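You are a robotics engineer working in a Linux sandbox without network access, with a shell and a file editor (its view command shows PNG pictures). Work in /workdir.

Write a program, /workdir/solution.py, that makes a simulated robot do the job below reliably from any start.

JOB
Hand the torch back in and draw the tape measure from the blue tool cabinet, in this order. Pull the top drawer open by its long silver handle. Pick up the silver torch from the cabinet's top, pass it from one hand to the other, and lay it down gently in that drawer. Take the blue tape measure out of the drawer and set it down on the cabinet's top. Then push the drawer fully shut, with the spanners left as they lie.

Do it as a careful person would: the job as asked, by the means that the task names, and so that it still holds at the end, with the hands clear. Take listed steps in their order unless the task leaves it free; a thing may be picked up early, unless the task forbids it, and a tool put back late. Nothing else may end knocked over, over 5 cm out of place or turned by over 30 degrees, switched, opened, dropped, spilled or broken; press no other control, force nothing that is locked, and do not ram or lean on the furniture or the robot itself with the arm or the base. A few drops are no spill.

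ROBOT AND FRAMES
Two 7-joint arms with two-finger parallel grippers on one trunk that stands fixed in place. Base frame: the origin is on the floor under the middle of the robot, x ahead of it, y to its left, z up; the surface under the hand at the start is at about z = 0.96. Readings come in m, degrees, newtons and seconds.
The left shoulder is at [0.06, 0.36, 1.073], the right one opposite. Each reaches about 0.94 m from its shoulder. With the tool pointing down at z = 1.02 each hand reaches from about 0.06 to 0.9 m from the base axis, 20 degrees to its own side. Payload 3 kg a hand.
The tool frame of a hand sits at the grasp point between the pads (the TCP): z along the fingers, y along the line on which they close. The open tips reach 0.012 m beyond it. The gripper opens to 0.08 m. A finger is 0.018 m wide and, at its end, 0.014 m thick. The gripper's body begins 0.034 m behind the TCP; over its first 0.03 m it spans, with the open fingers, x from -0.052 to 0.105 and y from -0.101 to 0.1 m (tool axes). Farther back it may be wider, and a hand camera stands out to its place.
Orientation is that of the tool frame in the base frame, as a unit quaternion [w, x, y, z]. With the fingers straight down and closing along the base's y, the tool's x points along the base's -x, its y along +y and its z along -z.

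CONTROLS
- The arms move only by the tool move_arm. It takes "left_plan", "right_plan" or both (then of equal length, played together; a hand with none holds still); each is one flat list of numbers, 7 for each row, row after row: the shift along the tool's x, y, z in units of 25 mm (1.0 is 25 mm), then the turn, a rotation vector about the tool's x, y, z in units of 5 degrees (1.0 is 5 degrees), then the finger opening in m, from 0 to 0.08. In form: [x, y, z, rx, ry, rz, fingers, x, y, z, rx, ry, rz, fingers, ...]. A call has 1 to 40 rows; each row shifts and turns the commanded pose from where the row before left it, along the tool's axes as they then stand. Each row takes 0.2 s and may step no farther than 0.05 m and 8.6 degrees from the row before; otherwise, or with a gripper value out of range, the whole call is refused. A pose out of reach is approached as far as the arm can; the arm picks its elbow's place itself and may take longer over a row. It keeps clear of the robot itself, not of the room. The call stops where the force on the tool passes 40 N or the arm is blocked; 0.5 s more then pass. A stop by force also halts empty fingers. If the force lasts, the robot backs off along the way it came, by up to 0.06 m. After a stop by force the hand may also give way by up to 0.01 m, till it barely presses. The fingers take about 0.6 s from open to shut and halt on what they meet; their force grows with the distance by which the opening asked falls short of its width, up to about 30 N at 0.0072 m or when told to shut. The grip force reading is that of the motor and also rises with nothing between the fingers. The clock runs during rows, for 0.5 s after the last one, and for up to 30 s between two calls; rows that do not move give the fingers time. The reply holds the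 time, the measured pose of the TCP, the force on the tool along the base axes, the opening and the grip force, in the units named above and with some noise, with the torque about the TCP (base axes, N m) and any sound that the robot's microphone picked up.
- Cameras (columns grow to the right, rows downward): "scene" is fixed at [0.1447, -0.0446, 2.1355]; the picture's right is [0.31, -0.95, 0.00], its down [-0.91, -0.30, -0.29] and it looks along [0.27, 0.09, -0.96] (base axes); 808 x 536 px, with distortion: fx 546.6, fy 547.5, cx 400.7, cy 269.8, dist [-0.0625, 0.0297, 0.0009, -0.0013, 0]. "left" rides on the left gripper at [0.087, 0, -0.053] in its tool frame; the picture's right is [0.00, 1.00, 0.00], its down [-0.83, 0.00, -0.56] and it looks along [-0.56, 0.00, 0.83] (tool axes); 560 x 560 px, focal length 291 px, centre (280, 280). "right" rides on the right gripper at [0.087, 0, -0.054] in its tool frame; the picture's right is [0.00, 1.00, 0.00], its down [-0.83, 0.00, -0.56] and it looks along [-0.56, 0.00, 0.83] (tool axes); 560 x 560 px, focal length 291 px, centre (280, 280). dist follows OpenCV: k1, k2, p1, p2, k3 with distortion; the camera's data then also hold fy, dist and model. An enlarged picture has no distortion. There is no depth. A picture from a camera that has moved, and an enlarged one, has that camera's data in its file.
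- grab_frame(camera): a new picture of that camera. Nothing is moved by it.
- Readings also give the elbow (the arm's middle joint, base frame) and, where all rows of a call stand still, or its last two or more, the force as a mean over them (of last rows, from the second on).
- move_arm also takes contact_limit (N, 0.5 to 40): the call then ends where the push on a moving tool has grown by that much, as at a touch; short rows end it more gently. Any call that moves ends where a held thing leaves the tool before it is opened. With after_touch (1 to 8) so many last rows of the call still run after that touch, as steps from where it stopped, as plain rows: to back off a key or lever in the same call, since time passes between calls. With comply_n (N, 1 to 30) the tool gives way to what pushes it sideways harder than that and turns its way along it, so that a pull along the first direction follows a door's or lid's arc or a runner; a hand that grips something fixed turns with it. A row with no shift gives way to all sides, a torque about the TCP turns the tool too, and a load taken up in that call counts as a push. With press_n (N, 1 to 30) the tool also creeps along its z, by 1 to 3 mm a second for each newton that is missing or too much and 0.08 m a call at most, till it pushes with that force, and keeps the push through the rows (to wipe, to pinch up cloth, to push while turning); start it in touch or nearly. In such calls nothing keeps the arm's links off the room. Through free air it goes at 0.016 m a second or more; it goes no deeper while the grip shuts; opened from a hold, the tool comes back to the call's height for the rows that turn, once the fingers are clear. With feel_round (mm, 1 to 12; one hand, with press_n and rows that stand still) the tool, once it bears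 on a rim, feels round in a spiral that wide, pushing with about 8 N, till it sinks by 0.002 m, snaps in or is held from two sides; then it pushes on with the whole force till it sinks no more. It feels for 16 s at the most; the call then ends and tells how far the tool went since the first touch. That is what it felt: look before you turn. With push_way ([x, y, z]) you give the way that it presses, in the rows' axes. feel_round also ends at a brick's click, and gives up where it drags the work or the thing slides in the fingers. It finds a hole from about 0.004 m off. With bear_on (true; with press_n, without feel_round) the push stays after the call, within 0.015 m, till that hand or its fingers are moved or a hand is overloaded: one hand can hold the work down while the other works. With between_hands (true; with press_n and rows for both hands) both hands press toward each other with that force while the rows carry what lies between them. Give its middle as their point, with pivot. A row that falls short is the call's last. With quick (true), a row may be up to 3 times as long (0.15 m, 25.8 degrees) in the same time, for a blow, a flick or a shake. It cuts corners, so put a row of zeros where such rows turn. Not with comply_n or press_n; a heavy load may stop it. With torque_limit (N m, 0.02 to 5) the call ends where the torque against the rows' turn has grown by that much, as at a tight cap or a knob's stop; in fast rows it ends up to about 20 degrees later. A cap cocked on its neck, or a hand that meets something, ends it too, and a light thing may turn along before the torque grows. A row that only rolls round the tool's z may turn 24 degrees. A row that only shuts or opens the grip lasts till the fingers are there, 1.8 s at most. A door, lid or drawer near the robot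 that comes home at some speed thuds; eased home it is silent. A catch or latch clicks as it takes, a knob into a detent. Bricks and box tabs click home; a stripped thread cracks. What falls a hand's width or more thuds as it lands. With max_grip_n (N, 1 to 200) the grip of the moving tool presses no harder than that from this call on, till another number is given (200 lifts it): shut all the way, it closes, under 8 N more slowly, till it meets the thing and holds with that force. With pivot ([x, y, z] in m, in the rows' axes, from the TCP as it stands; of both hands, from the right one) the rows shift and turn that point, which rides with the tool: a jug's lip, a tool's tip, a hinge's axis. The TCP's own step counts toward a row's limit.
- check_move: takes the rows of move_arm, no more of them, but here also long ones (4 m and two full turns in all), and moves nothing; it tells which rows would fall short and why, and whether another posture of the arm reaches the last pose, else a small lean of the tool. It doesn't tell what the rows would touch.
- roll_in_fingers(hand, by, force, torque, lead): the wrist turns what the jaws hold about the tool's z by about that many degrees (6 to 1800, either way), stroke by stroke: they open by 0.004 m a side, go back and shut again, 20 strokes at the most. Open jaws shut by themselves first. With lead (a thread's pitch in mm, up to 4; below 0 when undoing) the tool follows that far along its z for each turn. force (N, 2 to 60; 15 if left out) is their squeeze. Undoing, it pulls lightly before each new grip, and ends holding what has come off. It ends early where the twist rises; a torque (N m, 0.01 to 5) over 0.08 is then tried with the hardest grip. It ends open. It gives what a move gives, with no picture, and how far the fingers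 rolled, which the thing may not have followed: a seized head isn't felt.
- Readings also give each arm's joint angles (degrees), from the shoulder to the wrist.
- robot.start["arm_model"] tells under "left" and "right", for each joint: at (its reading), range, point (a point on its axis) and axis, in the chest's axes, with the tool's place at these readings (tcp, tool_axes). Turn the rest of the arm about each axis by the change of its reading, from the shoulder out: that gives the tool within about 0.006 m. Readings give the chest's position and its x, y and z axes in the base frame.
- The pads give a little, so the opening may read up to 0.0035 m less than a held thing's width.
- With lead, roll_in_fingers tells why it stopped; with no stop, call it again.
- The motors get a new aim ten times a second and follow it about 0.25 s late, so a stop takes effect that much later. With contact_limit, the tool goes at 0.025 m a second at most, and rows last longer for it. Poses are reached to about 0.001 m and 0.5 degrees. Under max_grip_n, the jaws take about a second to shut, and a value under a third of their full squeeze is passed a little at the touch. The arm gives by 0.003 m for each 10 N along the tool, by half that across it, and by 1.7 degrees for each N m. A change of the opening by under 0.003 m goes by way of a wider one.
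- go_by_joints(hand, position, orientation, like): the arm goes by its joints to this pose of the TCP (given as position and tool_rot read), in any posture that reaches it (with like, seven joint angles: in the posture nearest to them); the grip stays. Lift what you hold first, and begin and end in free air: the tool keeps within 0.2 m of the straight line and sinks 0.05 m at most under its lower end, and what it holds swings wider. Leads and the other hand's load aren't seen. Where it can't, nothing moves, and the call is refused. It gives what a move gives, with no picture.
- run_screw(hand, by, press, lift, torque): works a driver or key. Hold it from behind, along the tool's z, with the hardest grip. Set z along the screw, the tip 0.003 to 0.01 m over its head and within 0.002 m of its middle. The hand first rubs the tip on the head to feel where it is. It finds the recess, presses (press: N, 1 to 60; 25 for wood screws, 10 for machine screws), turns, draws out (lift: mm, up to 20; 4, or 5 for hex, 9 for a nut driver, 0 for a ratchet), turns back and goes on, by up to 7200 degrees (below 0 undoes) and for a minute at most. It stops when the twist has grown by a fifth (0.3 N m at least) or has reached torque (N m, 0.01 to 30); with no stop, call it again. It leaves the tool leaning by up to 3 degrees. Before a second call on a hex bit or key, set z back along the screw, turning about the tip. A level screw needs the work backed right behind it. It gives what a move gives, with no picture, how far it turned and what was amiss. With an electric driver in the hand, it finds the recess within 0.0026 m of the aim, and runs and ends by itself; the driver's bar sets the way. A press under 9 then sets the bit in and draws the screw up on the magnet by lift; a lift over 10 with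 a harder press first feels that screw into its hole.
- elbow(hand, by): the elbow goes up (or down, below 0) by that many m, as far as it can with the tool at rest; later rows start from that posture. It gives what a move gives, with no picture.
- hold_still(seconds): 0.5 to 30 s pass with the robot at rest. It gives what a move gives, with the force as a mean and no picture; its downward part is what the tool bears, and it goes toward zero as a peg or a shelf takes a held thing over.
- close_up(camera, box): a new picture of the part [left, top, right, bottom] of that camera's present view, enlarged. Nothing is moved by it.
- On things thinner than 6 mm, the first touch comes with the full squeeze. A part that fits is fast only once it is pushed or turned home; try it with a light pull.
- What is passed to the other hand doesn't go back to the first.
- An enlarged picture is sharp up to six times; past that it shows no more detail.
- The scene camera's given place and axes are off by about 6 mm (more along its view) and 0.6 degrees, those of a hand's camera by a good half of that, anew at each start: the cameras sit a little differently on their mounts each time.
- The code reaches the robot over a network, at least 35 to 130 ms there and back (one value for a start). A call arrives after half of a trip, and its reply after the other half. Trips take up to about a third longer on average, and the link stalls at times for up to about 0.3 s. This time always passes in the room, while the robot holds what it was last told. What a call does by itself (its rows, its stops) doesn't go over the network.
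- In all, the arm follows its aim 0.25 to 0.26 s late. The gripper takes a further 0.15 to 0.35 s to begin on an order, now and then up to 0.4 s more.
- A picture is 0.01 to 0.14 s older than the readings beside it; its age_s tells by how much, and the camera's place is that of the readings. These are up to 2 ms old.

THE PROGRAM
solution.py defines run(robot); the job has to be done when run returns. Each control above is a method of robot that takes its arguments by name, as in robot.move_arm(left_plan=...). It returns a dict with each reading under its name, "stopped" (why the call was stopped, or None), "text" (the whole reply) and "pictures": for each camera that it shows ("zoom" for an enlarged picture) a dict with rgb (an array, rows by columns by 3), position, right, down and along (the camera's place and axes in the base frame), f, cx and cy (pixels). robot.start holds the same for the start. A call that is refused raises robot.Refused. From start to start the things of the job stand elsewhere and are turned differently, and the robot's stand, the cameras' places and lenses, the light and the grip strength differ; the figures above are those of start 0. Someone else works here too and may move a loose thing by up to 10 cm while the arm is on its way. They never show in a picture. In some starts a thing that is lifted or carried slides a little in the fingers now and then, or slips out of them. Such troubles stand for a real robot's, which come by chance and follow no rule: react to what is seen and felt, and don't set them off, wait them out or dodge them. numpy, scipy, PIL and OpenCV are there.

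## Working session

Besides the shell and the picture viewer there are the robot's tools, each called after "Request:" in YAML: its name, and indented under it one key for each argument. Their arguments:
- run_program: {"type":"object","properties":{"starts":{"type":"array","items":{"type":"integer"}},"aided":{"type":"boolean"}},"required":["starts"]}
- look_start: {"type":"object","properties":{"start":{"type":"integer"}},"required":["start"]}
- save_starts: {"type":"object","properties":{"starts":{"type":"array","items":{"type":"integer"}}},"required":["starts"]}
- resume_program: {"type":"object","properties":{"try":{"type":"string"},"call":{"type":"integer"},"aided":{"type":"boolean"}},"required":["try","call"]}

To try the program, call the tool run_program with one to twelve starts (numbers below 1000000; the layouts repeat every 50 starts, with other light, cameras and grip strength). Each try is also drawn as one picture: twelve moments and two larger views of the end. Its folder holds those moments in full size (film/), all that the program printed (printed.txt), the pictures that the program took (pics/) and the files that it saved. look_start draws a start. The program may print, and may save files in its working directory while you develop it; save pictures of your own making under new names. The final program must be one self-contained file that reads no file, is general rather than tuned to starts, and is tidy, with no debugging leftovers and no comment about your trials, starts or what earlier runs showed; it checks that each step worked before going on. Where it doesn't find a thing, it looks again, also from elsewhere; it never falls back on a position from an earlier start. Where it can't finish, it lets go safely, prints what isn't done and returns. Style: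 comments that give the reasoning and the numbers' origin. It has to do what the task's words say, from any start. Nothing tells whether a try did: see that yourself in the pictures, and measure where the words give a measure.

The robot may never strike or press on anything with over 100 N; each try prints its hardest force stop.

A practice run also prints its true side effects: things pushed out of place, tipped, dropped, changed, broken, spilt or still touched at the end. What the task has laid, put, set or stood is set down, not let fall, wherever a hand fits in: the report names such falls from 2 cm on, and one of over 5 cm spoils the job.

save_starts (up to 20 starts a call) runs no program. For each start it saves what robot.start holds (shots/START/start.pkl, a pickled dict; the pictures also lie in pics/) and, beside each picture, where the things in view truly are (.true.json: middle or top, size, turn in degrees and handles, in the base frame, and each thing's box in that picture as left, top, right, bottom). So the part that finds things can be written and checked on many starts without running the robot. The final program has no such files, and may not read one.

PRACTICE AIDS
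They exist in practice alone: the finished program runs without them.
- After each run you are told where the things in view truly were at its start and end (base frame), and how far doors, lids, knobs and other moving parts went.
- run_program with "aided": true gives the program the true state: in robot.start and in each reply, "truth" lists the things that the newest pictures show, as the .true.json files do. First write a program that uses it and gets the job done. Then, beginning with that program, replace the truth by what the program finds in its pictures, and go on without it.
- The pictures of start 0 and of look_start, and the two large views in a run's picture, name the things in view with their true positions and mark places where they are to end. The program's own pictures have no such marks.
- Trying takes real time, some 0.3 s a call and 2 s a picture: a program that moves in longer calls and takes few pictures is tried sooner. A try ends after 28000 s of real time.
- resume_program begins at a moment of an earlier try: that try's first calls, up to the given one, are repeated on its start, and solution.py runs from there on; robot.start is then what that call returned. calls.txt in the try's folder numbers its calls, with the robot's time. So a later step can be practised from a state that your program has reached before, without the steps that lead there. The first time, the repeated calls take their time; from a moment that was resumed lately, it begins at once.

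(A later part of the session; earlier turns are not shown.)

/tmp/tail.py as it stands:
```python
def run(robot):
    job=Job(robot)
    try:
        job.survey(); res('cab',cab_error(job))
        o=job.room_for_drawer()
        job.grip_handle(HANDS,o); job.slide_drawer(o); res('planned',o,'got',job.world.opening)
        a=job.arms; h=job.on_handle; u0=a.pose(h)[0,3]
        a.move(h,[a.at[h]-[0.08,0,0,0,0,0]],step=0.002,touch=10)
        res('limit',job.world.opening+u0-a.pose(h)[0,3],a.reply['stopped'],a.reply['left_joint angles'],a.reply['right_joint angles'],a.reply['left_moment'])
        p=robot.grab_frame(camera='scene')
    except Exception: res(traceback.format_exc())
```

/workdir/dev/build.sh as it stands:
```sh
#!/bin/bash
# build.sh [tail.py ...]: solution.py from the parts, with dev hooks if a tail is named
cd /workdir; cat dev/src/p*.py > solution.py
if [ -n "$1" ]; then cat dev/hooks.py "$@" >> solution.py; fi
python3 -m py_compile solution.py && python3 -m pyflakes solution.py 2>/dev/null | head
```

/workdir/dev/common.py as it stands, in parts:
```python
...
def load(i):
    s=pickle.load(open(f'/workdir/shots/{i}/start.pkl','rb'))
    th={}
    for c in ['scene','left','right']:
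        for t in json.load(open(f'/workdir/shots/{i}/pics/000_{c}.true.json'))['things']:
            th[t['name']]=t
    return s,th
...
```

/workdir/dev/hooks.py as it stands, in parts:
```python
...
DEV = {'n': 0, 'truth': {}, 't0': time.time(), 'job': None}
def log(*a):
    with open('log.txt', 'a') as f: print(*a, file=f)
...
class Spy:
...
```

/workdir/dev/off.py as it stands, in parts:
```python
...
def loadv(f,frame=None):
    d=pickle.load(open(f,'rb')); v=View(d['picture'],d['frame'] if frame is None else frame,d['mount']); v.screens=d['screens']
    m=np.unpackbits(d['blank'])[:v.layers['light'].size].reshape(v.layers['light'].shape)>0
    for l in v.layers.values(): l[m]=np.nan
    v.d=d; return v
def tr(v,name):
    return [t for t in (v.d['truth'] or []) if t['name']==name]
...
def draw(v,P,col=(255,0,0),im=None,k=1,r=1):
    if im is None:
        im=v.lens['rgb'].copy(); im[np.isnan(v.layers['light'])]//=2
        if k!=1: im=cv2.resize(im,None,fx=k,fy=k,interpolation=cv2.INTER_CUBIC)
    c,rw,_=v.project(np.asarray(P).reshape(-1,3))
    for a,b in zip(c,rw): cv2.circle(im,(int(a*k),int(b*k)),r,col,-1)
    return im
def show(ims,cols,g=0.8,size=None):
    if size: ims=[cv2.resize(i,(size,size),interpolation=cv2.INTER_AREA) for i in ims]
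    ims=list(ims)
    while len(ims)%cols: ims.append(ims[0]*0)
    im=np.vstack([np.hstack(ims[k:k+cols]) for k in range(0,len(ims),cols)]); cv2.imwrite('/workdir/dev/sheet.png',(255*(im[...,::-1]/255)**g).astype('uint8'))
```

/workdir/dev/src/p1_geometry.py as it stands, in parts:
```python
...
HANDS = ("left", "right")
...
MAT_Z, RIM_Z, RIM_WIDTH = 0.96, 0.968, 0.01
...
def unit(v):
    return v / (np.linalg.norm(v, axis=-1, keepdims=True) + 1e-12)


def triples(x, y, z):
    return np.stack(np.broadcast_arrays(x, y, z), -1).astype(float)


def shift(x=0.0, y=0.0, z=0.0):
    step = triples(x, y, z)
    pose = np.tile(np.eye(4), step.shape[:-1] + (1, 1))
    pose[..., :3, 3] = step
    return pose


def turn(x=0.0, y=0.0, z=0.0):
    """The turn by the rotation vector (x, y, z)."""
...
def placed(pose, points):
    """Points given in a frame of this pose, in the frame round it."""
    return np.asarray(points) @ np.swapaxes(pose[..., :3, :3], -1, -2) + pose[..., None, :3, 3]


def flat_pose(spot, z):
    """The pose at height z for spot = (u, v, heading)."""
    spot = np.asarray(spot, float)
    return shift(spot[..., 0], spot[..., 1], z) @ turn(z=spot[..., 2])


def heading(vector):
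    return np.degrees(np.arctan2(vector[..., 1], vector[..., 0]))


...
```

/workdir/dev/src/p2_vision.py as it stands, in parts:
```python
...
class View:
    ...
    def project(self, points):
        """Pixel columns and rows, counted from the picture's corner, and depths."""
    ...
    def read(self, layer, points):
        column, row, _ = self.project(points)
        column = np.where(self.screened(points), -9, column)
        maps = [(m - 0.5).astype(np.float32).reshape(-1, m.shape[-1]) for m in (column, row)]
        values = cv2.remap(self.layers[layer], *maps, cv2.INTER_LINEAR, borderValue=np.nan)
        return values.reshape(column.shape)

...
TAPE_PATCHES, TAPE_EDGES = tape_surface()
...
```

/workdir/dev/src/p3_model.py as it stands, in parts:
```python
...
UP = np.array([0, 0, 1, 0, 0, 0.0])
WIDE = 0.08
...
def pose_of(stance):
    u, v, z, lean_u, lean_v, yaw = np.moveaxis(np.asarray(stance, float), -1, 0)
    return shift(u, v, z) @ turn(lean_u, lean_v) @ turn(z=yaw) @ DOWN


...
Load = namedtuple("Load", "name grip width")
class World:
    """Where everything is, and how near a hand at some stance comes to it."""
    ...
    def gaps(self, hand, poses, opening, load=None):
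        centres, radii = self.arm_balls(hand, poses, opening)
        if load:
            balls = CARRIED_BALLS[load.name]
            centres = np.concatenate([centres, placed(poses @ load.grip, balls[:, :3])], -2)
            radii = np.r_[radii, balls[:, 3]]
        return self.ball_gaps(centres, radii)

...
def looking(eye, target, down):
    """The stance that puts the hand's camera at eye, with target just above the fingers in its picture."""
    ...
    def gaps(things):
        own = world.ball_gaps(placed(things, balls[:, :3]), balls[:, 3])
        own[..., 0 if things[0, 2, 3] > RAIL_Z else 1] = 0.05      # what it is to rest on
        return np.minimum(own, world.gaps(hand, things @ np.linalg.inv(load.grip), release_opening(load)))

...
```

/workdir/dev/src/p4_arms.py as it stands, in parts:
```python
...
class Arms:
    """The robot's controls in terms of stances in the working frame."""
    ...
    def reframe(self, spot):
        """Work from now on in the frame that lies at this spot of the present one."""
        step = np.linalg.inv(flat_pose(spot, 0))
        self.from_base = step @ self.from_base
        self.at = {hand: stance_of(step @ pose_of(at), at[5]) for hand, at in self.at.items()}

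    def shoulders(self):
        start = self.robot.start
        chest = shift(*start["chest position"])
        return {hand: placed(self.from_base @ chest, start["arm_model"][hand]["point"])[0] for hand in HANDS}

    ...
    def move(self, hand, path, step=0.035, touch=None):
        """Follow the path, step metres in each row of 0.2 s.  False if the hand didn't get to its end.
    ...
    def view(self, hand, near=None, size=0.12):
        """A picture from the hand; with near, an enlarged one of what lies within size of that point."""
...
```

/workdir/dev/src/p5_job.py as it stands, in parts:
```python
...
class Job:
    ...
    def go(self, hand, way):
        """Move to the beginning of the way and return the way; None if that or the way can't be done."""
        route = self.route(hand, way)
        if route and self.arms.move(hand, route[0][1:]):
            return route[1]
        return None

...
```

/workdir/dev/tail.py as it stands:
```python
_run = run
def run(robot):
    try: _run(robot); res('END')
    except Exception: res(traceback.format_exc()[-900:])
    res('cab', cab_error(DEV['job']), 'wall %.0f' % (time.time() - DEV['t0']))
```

View /workdir/runs/018_start10/film.png

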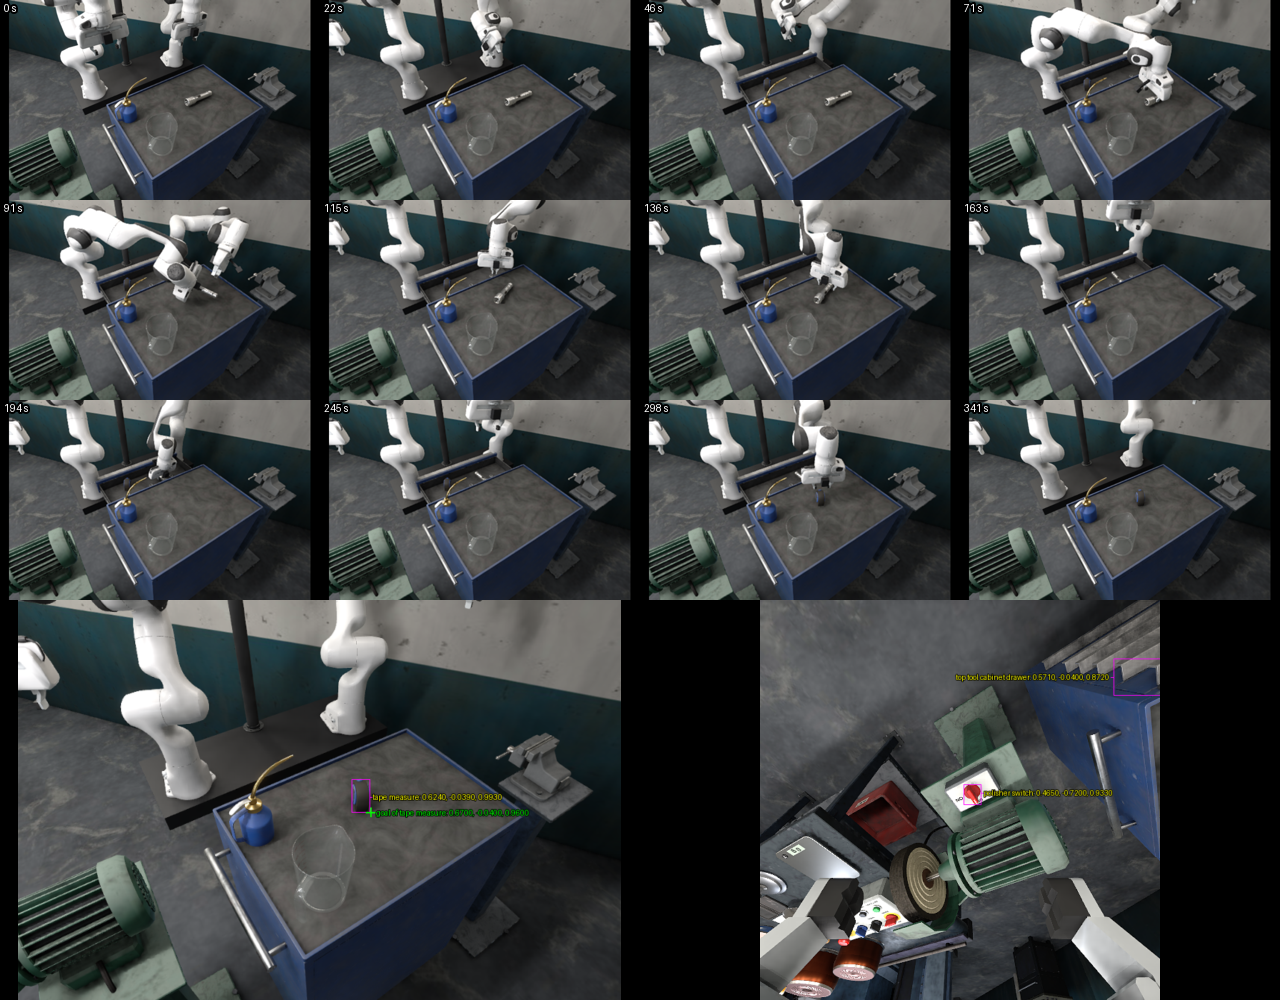

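```bash
cd /workdir; dev/lg 10 '#153' 170 | grep -v check | tail -n +4 | head -80; grep -n "view v" runs/018_start10/log.txt | tail -22 | cut -c1-100; sed -n 1,3p runs/018_start10/calls.txt | cut -c1-300
```

```text
 find_tape [-0.184 -0.138 0.885 147.033] q0.61 true [-0.185 -0.137 0.886 145.937 1.] 2.9s
 note tape q0.61
<< now [-0.184 -0.138 0.885 147.033] true [-0.185 -0.137 0.886 145.937 1.]
#156 t269 L n9 [-0.18 -0.139 0.926] [1. 3. -27.] w0.0721 F [-0.1, -0.1, 0.3] q [88 17 -19 119 11 47 35] T6 
>> look_again ['left', 'tape'] wall 182
 note tape q0.38
 find_tape [-0.185 -0.137 0.885 145.329] q0.76 true [-0.185 -0.137 0.886 145.937 1.] 3.0s
 note tape q0.76
<< now [-0.185 -0.137 0.885 145.329] true [-0.185 -0.137 0.886 145.937 1.]
#159 t274 L n7 [-0.183 -0.138 0.897] [1. 3. -27.] w0.0721 F [-0.2, -0.1, -0.3] q [87 20 -18 120 12 44 34] T6 
#160 t276 L n3 [-0.183 -0.138 0.897] [1. 3. -27.] w0.0326 F [0.2, -0.4, -0.3] q [87 20 -18 120 12 44 34] 
>> leave ['left'] wall 189
#161 t277 L n2 [-0.183 -0.137 0.901] [1. 3. -27.] w0.0321 F [0.0, 0.4, -2.4] q [87 20 -18 120 12 44 34] 
 inhand [1.4 0. 0.4] yaw -1.3 tilt 0 M [-0.01, -0.01, 0.02] pics []
#162 t280 L n13 [-0.179 -0.139 1.018] [1. 3. -27.] w0.0321 F [0.2, 0.5, -3.0] q [86 10 -18 114 6 59 39] 
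 inhand [1.2 -0.1 0.5] yaw -1.2 tilt 0 M [0.01, -0.02, 0.0] pics []
>> set_down ['left'] wall 192
#164 t285 L n18 [0.19 -0.001 1.083] [1. 3. -27.] w0.0320 F [-0.3, -0.1, -2.7] q [59 33 -33 74 18 81 -1] 
 inhand [2. 0.3 0.2] yaw -0.2 tilt 0 M [-0.02, -0.02, 0.0] pics []
#165 t289 L n17 [0.186 0.001 1.012] [2. 3. -27.] w0.0320 F [0.3, -0.6, -2.1] q [61 35 -34 83 20 71 -2] T4 
 inhand [1.7 -0.7 0.9] yaw -0.3 tilt 0 M [-0.01, 0.0, -0.02] pics []
#166 t291 L n10 [0.186 0. 1.006] [2. 3. -27.] w0.0320 F [0.1, -0.2, -2.7] q [61 35 -34 83 20 71 -2] T3 STOP7: touch
 inhand [1.4 -0.2 0.3] yaw -0.3 tilt 0 M [0.02, -0.03, -0.03] pics []
#167 t292 L n3 [0.186 0. 1.006] [2. 3. -27.] w0.0529 F [0.1, 0.0, -0.5] q [61 35 -34 83 20 71 -2] 
>> leave ['left'] wall 200
#168 t295 L n9 [0.189 -0. 1.075] [2. 3. -27.] w0.0529 F [-0.4, 0.0, -0.7] q [59 33 -34 75 18 80 -1] 
>> look_again ['left', 'tape'] wall 200
 note tape q0.30
 find_tape [0.142 0.03 0.993 -44.627] q0.17 true [0.184 0.002 0.993 152.937 1.] 3.0s
 note tape q0.17
<< now None true [0.184 0.002 0.993 152.937 1.]
>> look_for ['tape', 'left'] wall 205
#172 t302 L n12 [0.088 0.14 1.332] [-6. -3. -5.] w0.0798 F [0.0, 0.5, 0.1] q [66 -6 -35 87 0 92 25] 
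#178 t304 L n8 [0.088 -0.018 1.334] [-9. -3. -8.] w0.0798 F [0.1, 0.3, -0.3] q [68 16 -37 63 16 96 28] 
 find_tape [0.184 0.002 0.993 154.206] q0.48 true [0.184 0.002 0.993 152.937 1.] 3.2s
 note tape q0.48
>> shut_drawer [] wall 213
#181 t312 L n20 [-0.326 0.153 1.076] [-0. -55. -90.] w0.0598 F [0.5, -0.6, 0.6] q [97 -51 17 168 -40 83 28] 
#182 t315 L n12 [-0.325 0.15 0.915] [-0. -90. -90.] w0.0598 F [0.8, 0.6, 0.7] q [82 14 38 159 -62 103 86] 
#183 t317 L n1 [-0.296 0.151 0.915] [-0. -90. -90.] w0.0598 F [0.4, 0.3, -0.7] q [79 12 36 162 -66 100 86] T8 
#184 t319 L n3 [-0.296 0.151 0.916] [-0. -90. -90.] w0.0238 F [-0.2, 1.7, 4.3] q [79 12 36 162 -66 100 85] 
#185 t326 L n31 [-0.055 0.151 0.916] [-0. -90. -90.] w0.0238 F [-3.4, 5.7, 3.9] q [53 9 10 163 -117 88 82] 
#186 t329 L n14 [-0.028 0.151 0.916] [-0. -90. -90.] w0.0238 F [-5.3, 5.2, 2.4] q [50 10 8 161 -122 87 82] T20 ['heard: click']
#187 t331 L n3 [-0.028 0.151 0.916] [-0. -90. -90.] w0.0597 F [0.4, 0.2, 0.4] q [50 10 8 161 -121 87 82] 
#188 t335 L n14 [-0.055 0.151 1.076] [-0. -55. -90.] w0.0597 F [0.6, -0.1, 1.0] q [48 -37 -4 163 -80 38 16] 
#190 t340 L n24 [-0.084 0.641 1.297] [-0. -0. 19.] w0.0800 F [-0.2, 0.6, 1.0] q [27 -45 -39 112 -27 104 9] 
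RES END
RES cab [0.31 0.9 -0.06] wall 228
165:  view v22 left zoom ['set_down', 'g', 'look_again']
167:  view v23 left  ['set_down', 'g', 'look_again']
176:  view v24 left zoom ['close_in', 'g', 'look_again']
178:  view v25 left  ['close_in', 'g', 'look_again']
184:  view v26 left  ['look_for', 'views_of_top', 'view_from']
189:  view v27 left  ['look_for', 'views_of_top', 'view_from']
193:  view v28 left  ['look_for', 'views_of_drawer', 'view_from']
200:  view v29 left zoom ['close_in', 'g', 'look_again']
202:  view v30 left  ['close_in', 'g', 'look_again']
208:  view v31 left  ['look_for', 'views_of_top', 'view_from']
213:  view v32 left  ['look_for', 'views_of_top', 'view_from']
217:  view v33 left  ['look_for', 'views_of_drawer', 'view_from']
224:  view v34 left zoom ['close_in', 'g', 'look_again']
226:  view v35 left  ['close_in', 'g', 'look_again']
232:  view v36 left zoom ['close_in', 'g', 'look_again']
234:  view v37 left  ['close_in', 'g', 'look_again']
240:  view v38 left zoom ['close_in', 'g', 'look_again']
242:  view v39 left  ['close_in', 'g', 'look_again']
264:  view v40 left zoom ['set_down', 'g', 'look_again']
266:  view v41 left  ['set_down', 'g', 'look_again']
272:  view v42 left  ['look_for', 'views_of_top', 'view_from']
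277:  view v43 left  ['look_for', 'views_of_top', 'view_from']
1 4.9 s move_arm
2 5.7 s move_arm
3 5.7 s check_move
```

```bash
cd /workdir; cat > dev/t1.py <<'E'
exec(open('/workdir/dev/off.py').read())
ims=[]
for n in (24,25,29,30,36,38,39,40,41,42,43,28):
    v=loadv('/workdir/runs/018_start10/v%02d.pkl'%n)
    ims.append(draw(v,np.zeros((1,3))))
show(ims,4,size=420,g=0.7)
E
python3 dev/t1.py
```

```text
(no output)
```

View /workdir/dev/sheet.png

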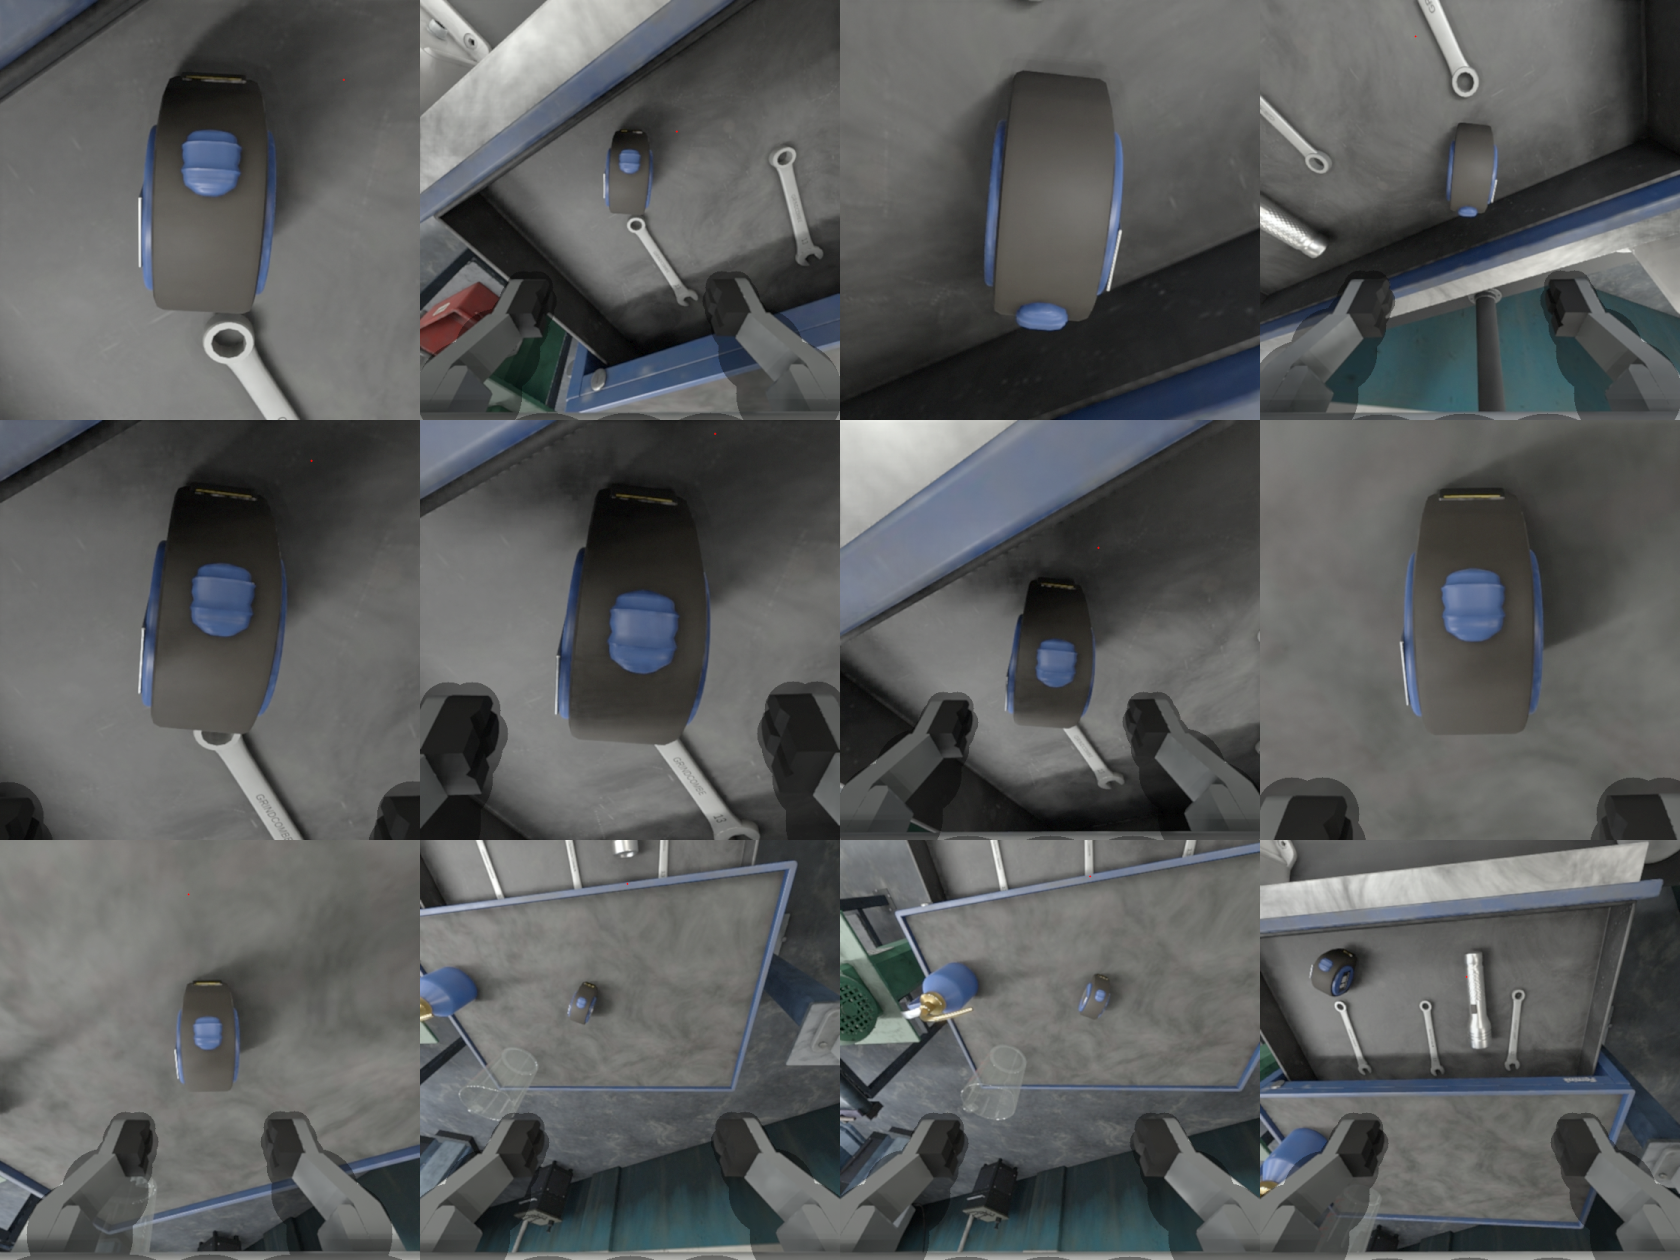

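```bash
cd /workdir; cat > dev/t1.py <<'E'
exec(open('/workdir/dev/off.py').read())
def true_tape(v):
    t=tr(v,'tape measure')[0]; F=v.d['frame']
    return F@shift(*t['centre'])@turn(z=t['yaw'])
ims=[]
for n in (24,29,38,40):
    v=loadv('/workdir/runs/018_start10/v%02d.pkl'%n)
    P=true_tape(v); print(tr(v,'tape measure'))
    pts=placed(P,TAPE_PATCHES[:,:3]); nr=TAPE_PATCHES[:,3:6]@P[:3,:3].T
    f=(nr*unit(v.eye-pts)).sum(-1)>0
    k=800/v.layers['light'].shape[0]
    im=draw(v,pts[f&(TAPE_PATCHES[:,6]>0)],(0,255,255),k=k,r=2); im=draw(v,pts[f&(TAPE_PATCHES[:,6]==0)],(255,0,0),im,k=k,r=2)
    ims.append(im[:800,:800])
show(ims,2,size=800,g=0.7)
E
python3 dev/t1.py
```

```text
[{'name': 'tape measure', 'centre': [0.255, -0.178, 0.886], 'size': [0.072, 0.032, 0.067], 'yaw': 146.0, 'tilt': 1, 'foot_top_z': [0.852, 0.919]}]
[{'name': 'tape measure', 'centre': [0.255, -0.178, 0.886], 'size': [0.072, 0.032, 0.067], 'yaw': 146.0, 'tilt': 1, 'foot_top_z': [0.852, 0.919]}]
[{'name': 'tape measure', 'centre': [0.255, -0.178, 0.886], 'size': [0.072, 0.032, 0.067], 'yaw': 146.0, 'tilt': 1, 'foot_top_z': [0.852, 0.919]}]
[{'name': 'tape measure', 'centre': [0.624, -0.039, 0.993], 'size': [0.072, 0.032, 0.067], 'yaw': 153.0, 'tilt': 1, 'foot_top_z': [0.96, 1.027]}]
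```

View /workdir/dev/sheet.png

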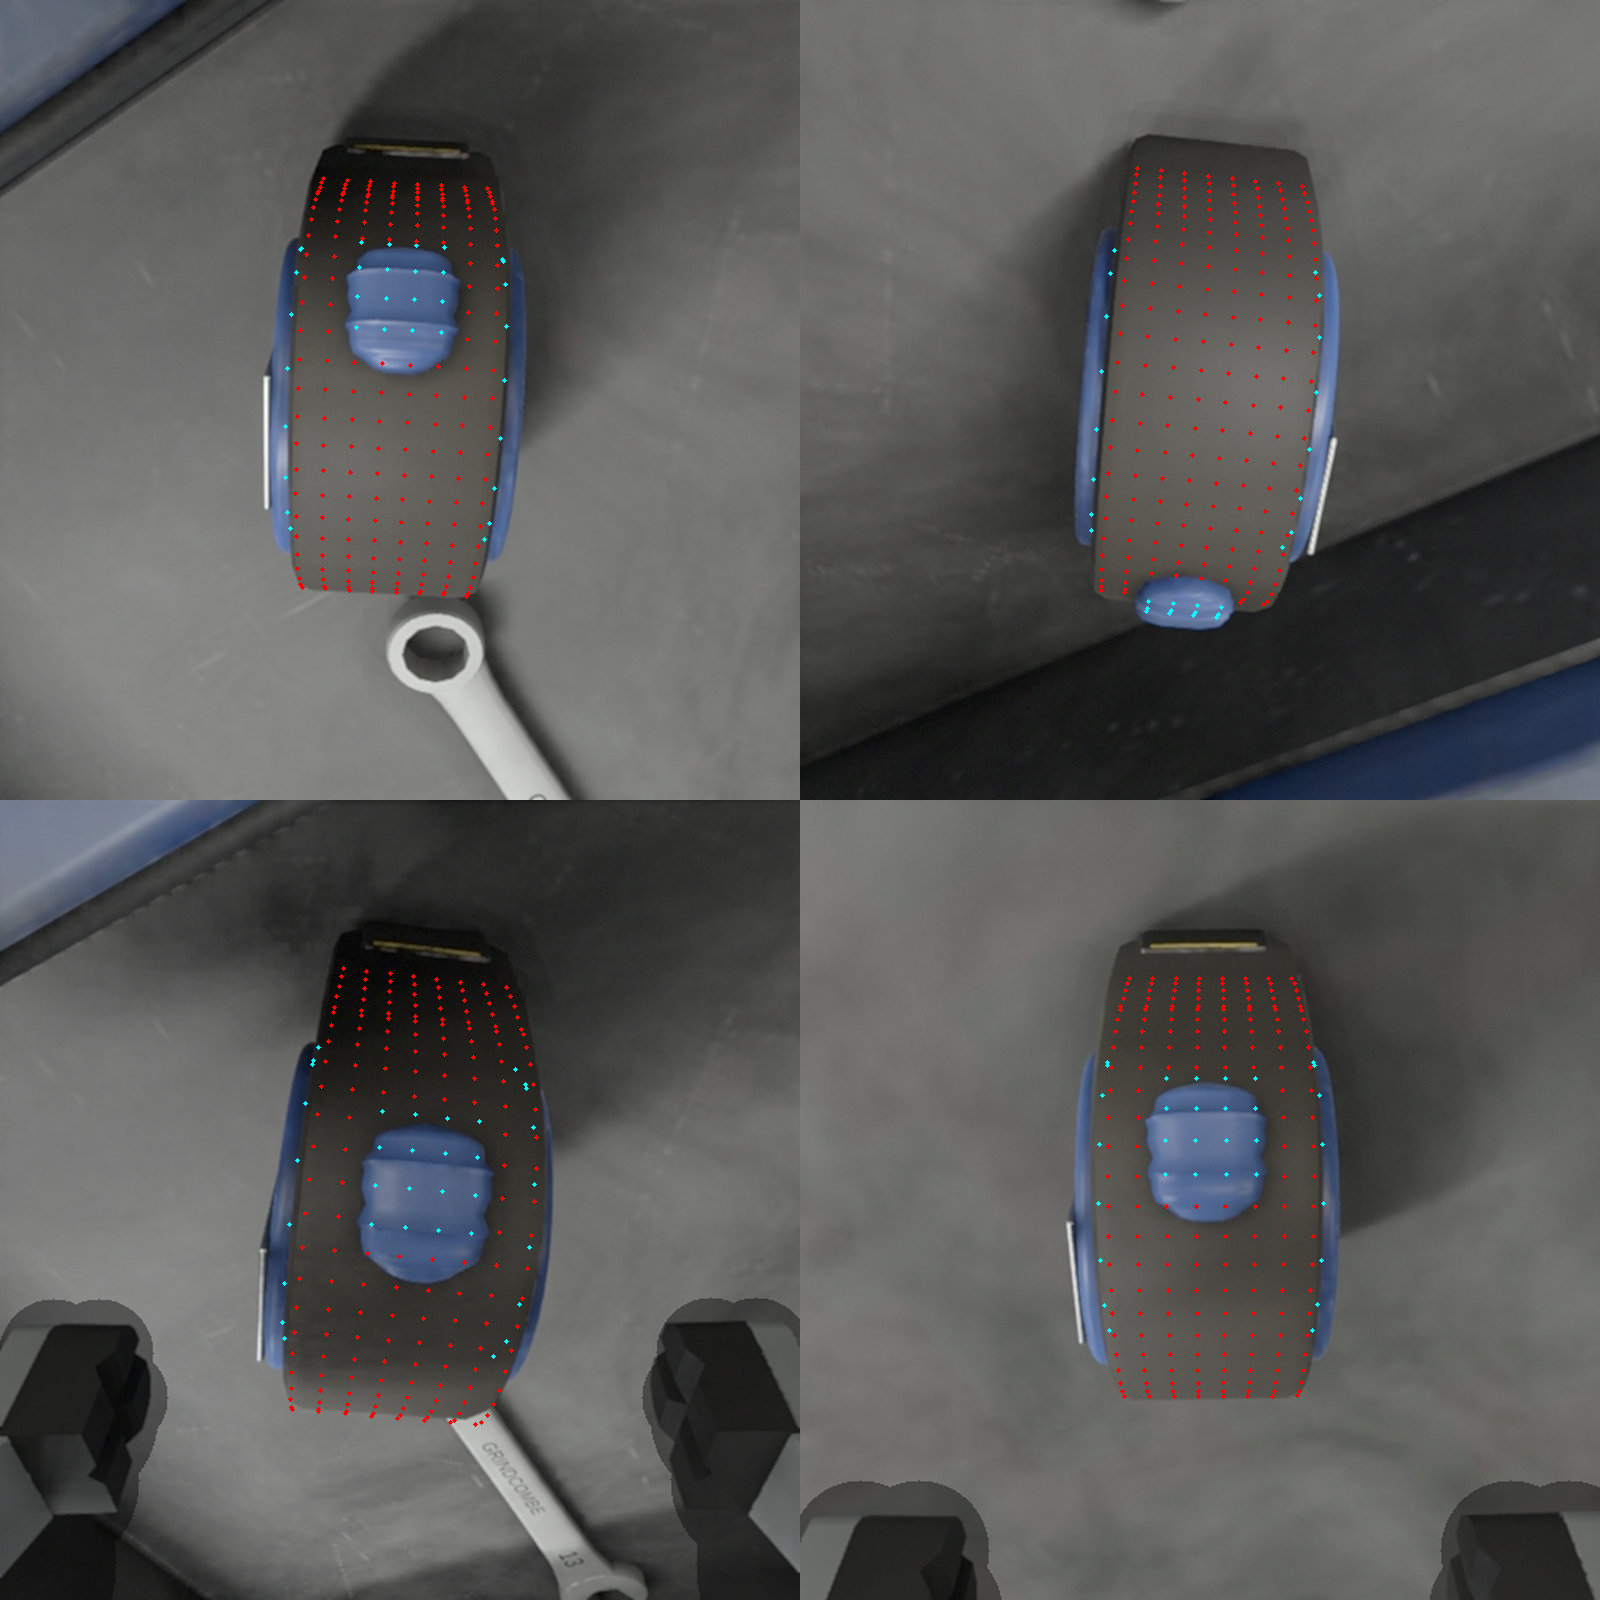

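```bash
cd /workdir; cat >> dev/hooks.py <<'E'
def save_state(job, name):
    a = job.arms; st = a.robot.start
    d = dict(arms={k: (x if k != 'load' else {h: tuple(l) if l else None for h, l in x.items()}) for k, x in a.__dict__.items() if k not in ('robot', 'reply')},
             world=job.world.__dict__, job={k: x for k, x in job.__dict__.items() if k not in ('arms', 'world')}, call=a.robot.calls,
             start={k: (x if k != 'pictures' else {c: {kk: (vv if kk != 'rgb' else np.zeros((len(vv), 1))) for kk, vv in p.items()} for c, p in x.items()}) for k, x in st.items()})
    pickle.dump(d, open('state_%s.pkl' % name, 'wb')); log('  state', name, 'call', a.robot.calls)
def resumed(robot, path):
    d = pickle.load(open(path, 'rb')); job = Job.__new__(Job); a = job.arms = Arms.__new__(Arms); a.__dict__.update(d['arms'])
    a.load = {h: Load(*l) if l else None for h, l in a.load.items()}
    a.robot = Spy(robot); a.reply = robot.hold_still(seconds=0.5); a.robot.start = d['start']
    job.world = World.__new__(World); job.world.__dict__.update(d['world']); job.__dict__.update(d['job']); DEV['job'] = job
    return job
def _saving(name):
    f = getattr(Job, name)
    def g(self, *a, **k):
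        save_state(self, name); return f(self, *a, **k)
    setattr(Job, name, g)
for _n in ('look_in_drawer', 'hand_in_torch', 'draw_tape', 'shut_drawer'): _saving(_n)
E
cat > dev/x1.py <<'E'
def run(robot):
    pics = {h: robot.grab_frame(camera=h)['pictures'][h] for h in HANDS}
    rep = robot.hold_still(seconds=0.5)
    st = pickle.load(open('/workdir/shots/10/start.pkl', 'rb'))
    st.update(rep); st['pictures'] = pics
    robot.start.clear(); robot.start.update(st)
    job = Job(robot); a = job.arms
    d = pickle.load(open('/workdir/runs/018_start10/v40.pkl', 'rb'))
    a.mount['left'] = d['mount']; F = d['frame']
    a.reframe(np.r_[np.linalg.inv(F)[:2, 3], heading(np.linalg.inv(F)[:3, 0])])
    job.world = World(a.shoulders()); job.world.opening = 0.267
    T = flat_pose([0.184, 0.002, 153], 0.9935); job.world.things['tape'] = T
    job.world.things['oil can'] = flat_pose([0.13, -0.245, 100], MAT_Z); job.world.things['jug'] = shift(0.36, -0.24, MAT_Z)
    a.move('left', [a.at['left'] + 0.1 * UP])
    for e in ((0, -0.15, 0.07), (0, -0.13, 0.12), (0.1, -0.12, 0.08), (0.16, 0, 0.07), (0.1, 0.1, 0.1), (0.0, 0.12, 0.12), (0, 0.15, 0.07), (-0.1, -0.1, 0.1)):
        eye = placed(T, [e])[0]
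        for down in ([0, 0, 1], [0, 0, -1], [1, 0, 0], [0, 1, 0], [0, -1, 0]):
            s = looking(eye, T[:3, 3], down=down)
            if job.world.gaps('left', pose_of(s), WIDE).min() > 0.02 and job.go('left', [s]) is not None:
                job.view('left', near=T[:3, 3], size=0.06); log('eye', e, down); break
E
dev/build.sh dev/x1.py dev/tail.py; sed -n 168p runs/018_start10/calls.txt
```

```text
168 294.9 s move_arm
```

Request:
resume_program:
  try: "018_start10"
  call: 168
  aided: true

```text
start 10: the program ran to its end; ended at 318 s after 31 calls; force stops 0; side effects: none; picture: runs/019_start10/film.png
truly, at the start (base frame, m): top tool cabinet drawer middle [0.571, -0.04, 0.872], slid to 0.0 (shut 0.0, open 0.375); torch middle [0.669, 0.054, 0.982], turned -93.0 degrees; tool cabinet top top [0.67, -0.04, 0.96], turned -90.0 degrees; oil can middle [0.57, -0.285, 1.053], turned -80.0 degrees; measuring jug middle [0.8, -0.28, 1.032], turned -60.0 degrees
truly, at the end (base frame, m): top tool cabinet drawer middle [0.304, -0.04, 0.872], slid to 0.2668 (shut 0.0, open 0.375); torch middle [0.293, 0.07, 0.868], turned 15.0 degrees; tape measure middle [0.627, -0.041, 0.993], turned 153.0 degrees; tool cabinet top top [0.67, -0.04, 0.96], turned -90.0 degrees; spanner middle [0.402, -0.04, 0.856], turned 0.0 degrees; second tool cabinet drawer middle [0.571, -0.04, 0.779], slid to 0.0 (shut 0.0, open 0.375); oil can middle [0.57, -0.285, 1.053], turned -80.0 degrees; measuring jug middle [0.8, -0.28, 1.032], turned -60.0 degrees; third tool cabinet drawer middle [0.571, -0.04, 0.685], slid to 0.0 (shut 0.0, open 0.375); polisher switch middle [0.465, -0.72, 0.933], turned to 0.0 degrees (shut 0.0, open 90.0)
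truly, parts that move: top tool cabinet drawer slides from 0 (shut) to 375 (open) mm: 0 at the start, 0 to 266.8 on the way, 266.8 at the end; second tool cabinet drawer slides from 0 (shut) to 375 (open) mm: 0 at the start, 0 to 0 on the way, 0 at the end; third tool cabinet drawer slides from 0 (shut) to 375 (open) mm: 0 at the start, 0 to 0 on the way, 0 at the end; fourth tool cabinet drawer slides from 0 (shut) to 375 (open) mm: 0 at the start, 0 to 0 on the way, 0 at the end; polisher switch turns from 0 (shut) to 90 (open) degrees: 0 at the start, 0 to 0 on the way, 0 at the end
```

```bash
cd /workdir; grep -E "eye|RES|Error" runs/019_start10/log.txt | cut -c1-200; cat > dev/t1.py <<'E'
exec(open('/workdir/dev/off.py').read())
def true_tape(v):
    t=tr(v,'tape measure')[0]; F=v.d['frame']
    return F@shift(*t['centre'])@turn(z=t['yaw'])
ims=[]
for f in sorted(glob.glob('/workdir/runs/019_start10/v*.pkl')):
    v=loadv(f)
    P=true_tape(v); e=placed(np.linalg.inv(P),[v.eye])[0]; print(f[-7:],e)
    # rectify on plane y=+-0.015
    if abs(e[1])>0.05:
        g=np.arange(-0.045,0.045,0.0002); X,Z=np.meshgrid(g,-g); pts=triples(X,np.sign(e[1])*0.015,Z)
    else:
        g=np.arange(-0.045,0.045,0.0002); X,Z=np.meshgrid(g,-g); pts=triples(0.03,X,Z)
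    c,r,_=v.project(placed(P,pts.reshape(-1,3)).reshape(pts.shape))
    im=cv2.remap(v.lens['rgb'],(c-.5).astype('f4'),(r-.5).astype('f4'),cv2.INTER_LINEAR)
    im=(255*(im/255)**0.7).astype('uint8')
    for k in range(25,450,50):
        for j in range(25,450,50): cv2.circle(im,(k,j),1 if (k,j)!=(225,225) else 3,(255,255,0),-1)
    ims.append(im)
show(ims,4,g=1)
E
python3 dev/t1.py
```

```text
eye (0, -0.15, 0.07) [0, 0, 1]
eye (0, -0.13, 0.12) [0, 0, 1]
eye (0.1, -0.12, 0.08) [0, 0, 1]
eye (0.16, 0, 0.07) [0, 0, 1]
eye (0.1, 0.1, 0.1) [0, 1, 0]
RES END
RES cab [ 0.31  0.9  -0.06] wall 136
v01.pkl [ 0.003 -0.146  0.069]
v02.pkl [ 0.005 -0.126  0.12 ]
v03.pkl [ 0.103 -0.118  0.08 ]
v04.pkl [0.162 0.001 0.07 ]
v05.pkl [0.104 0.101 0.099]
```

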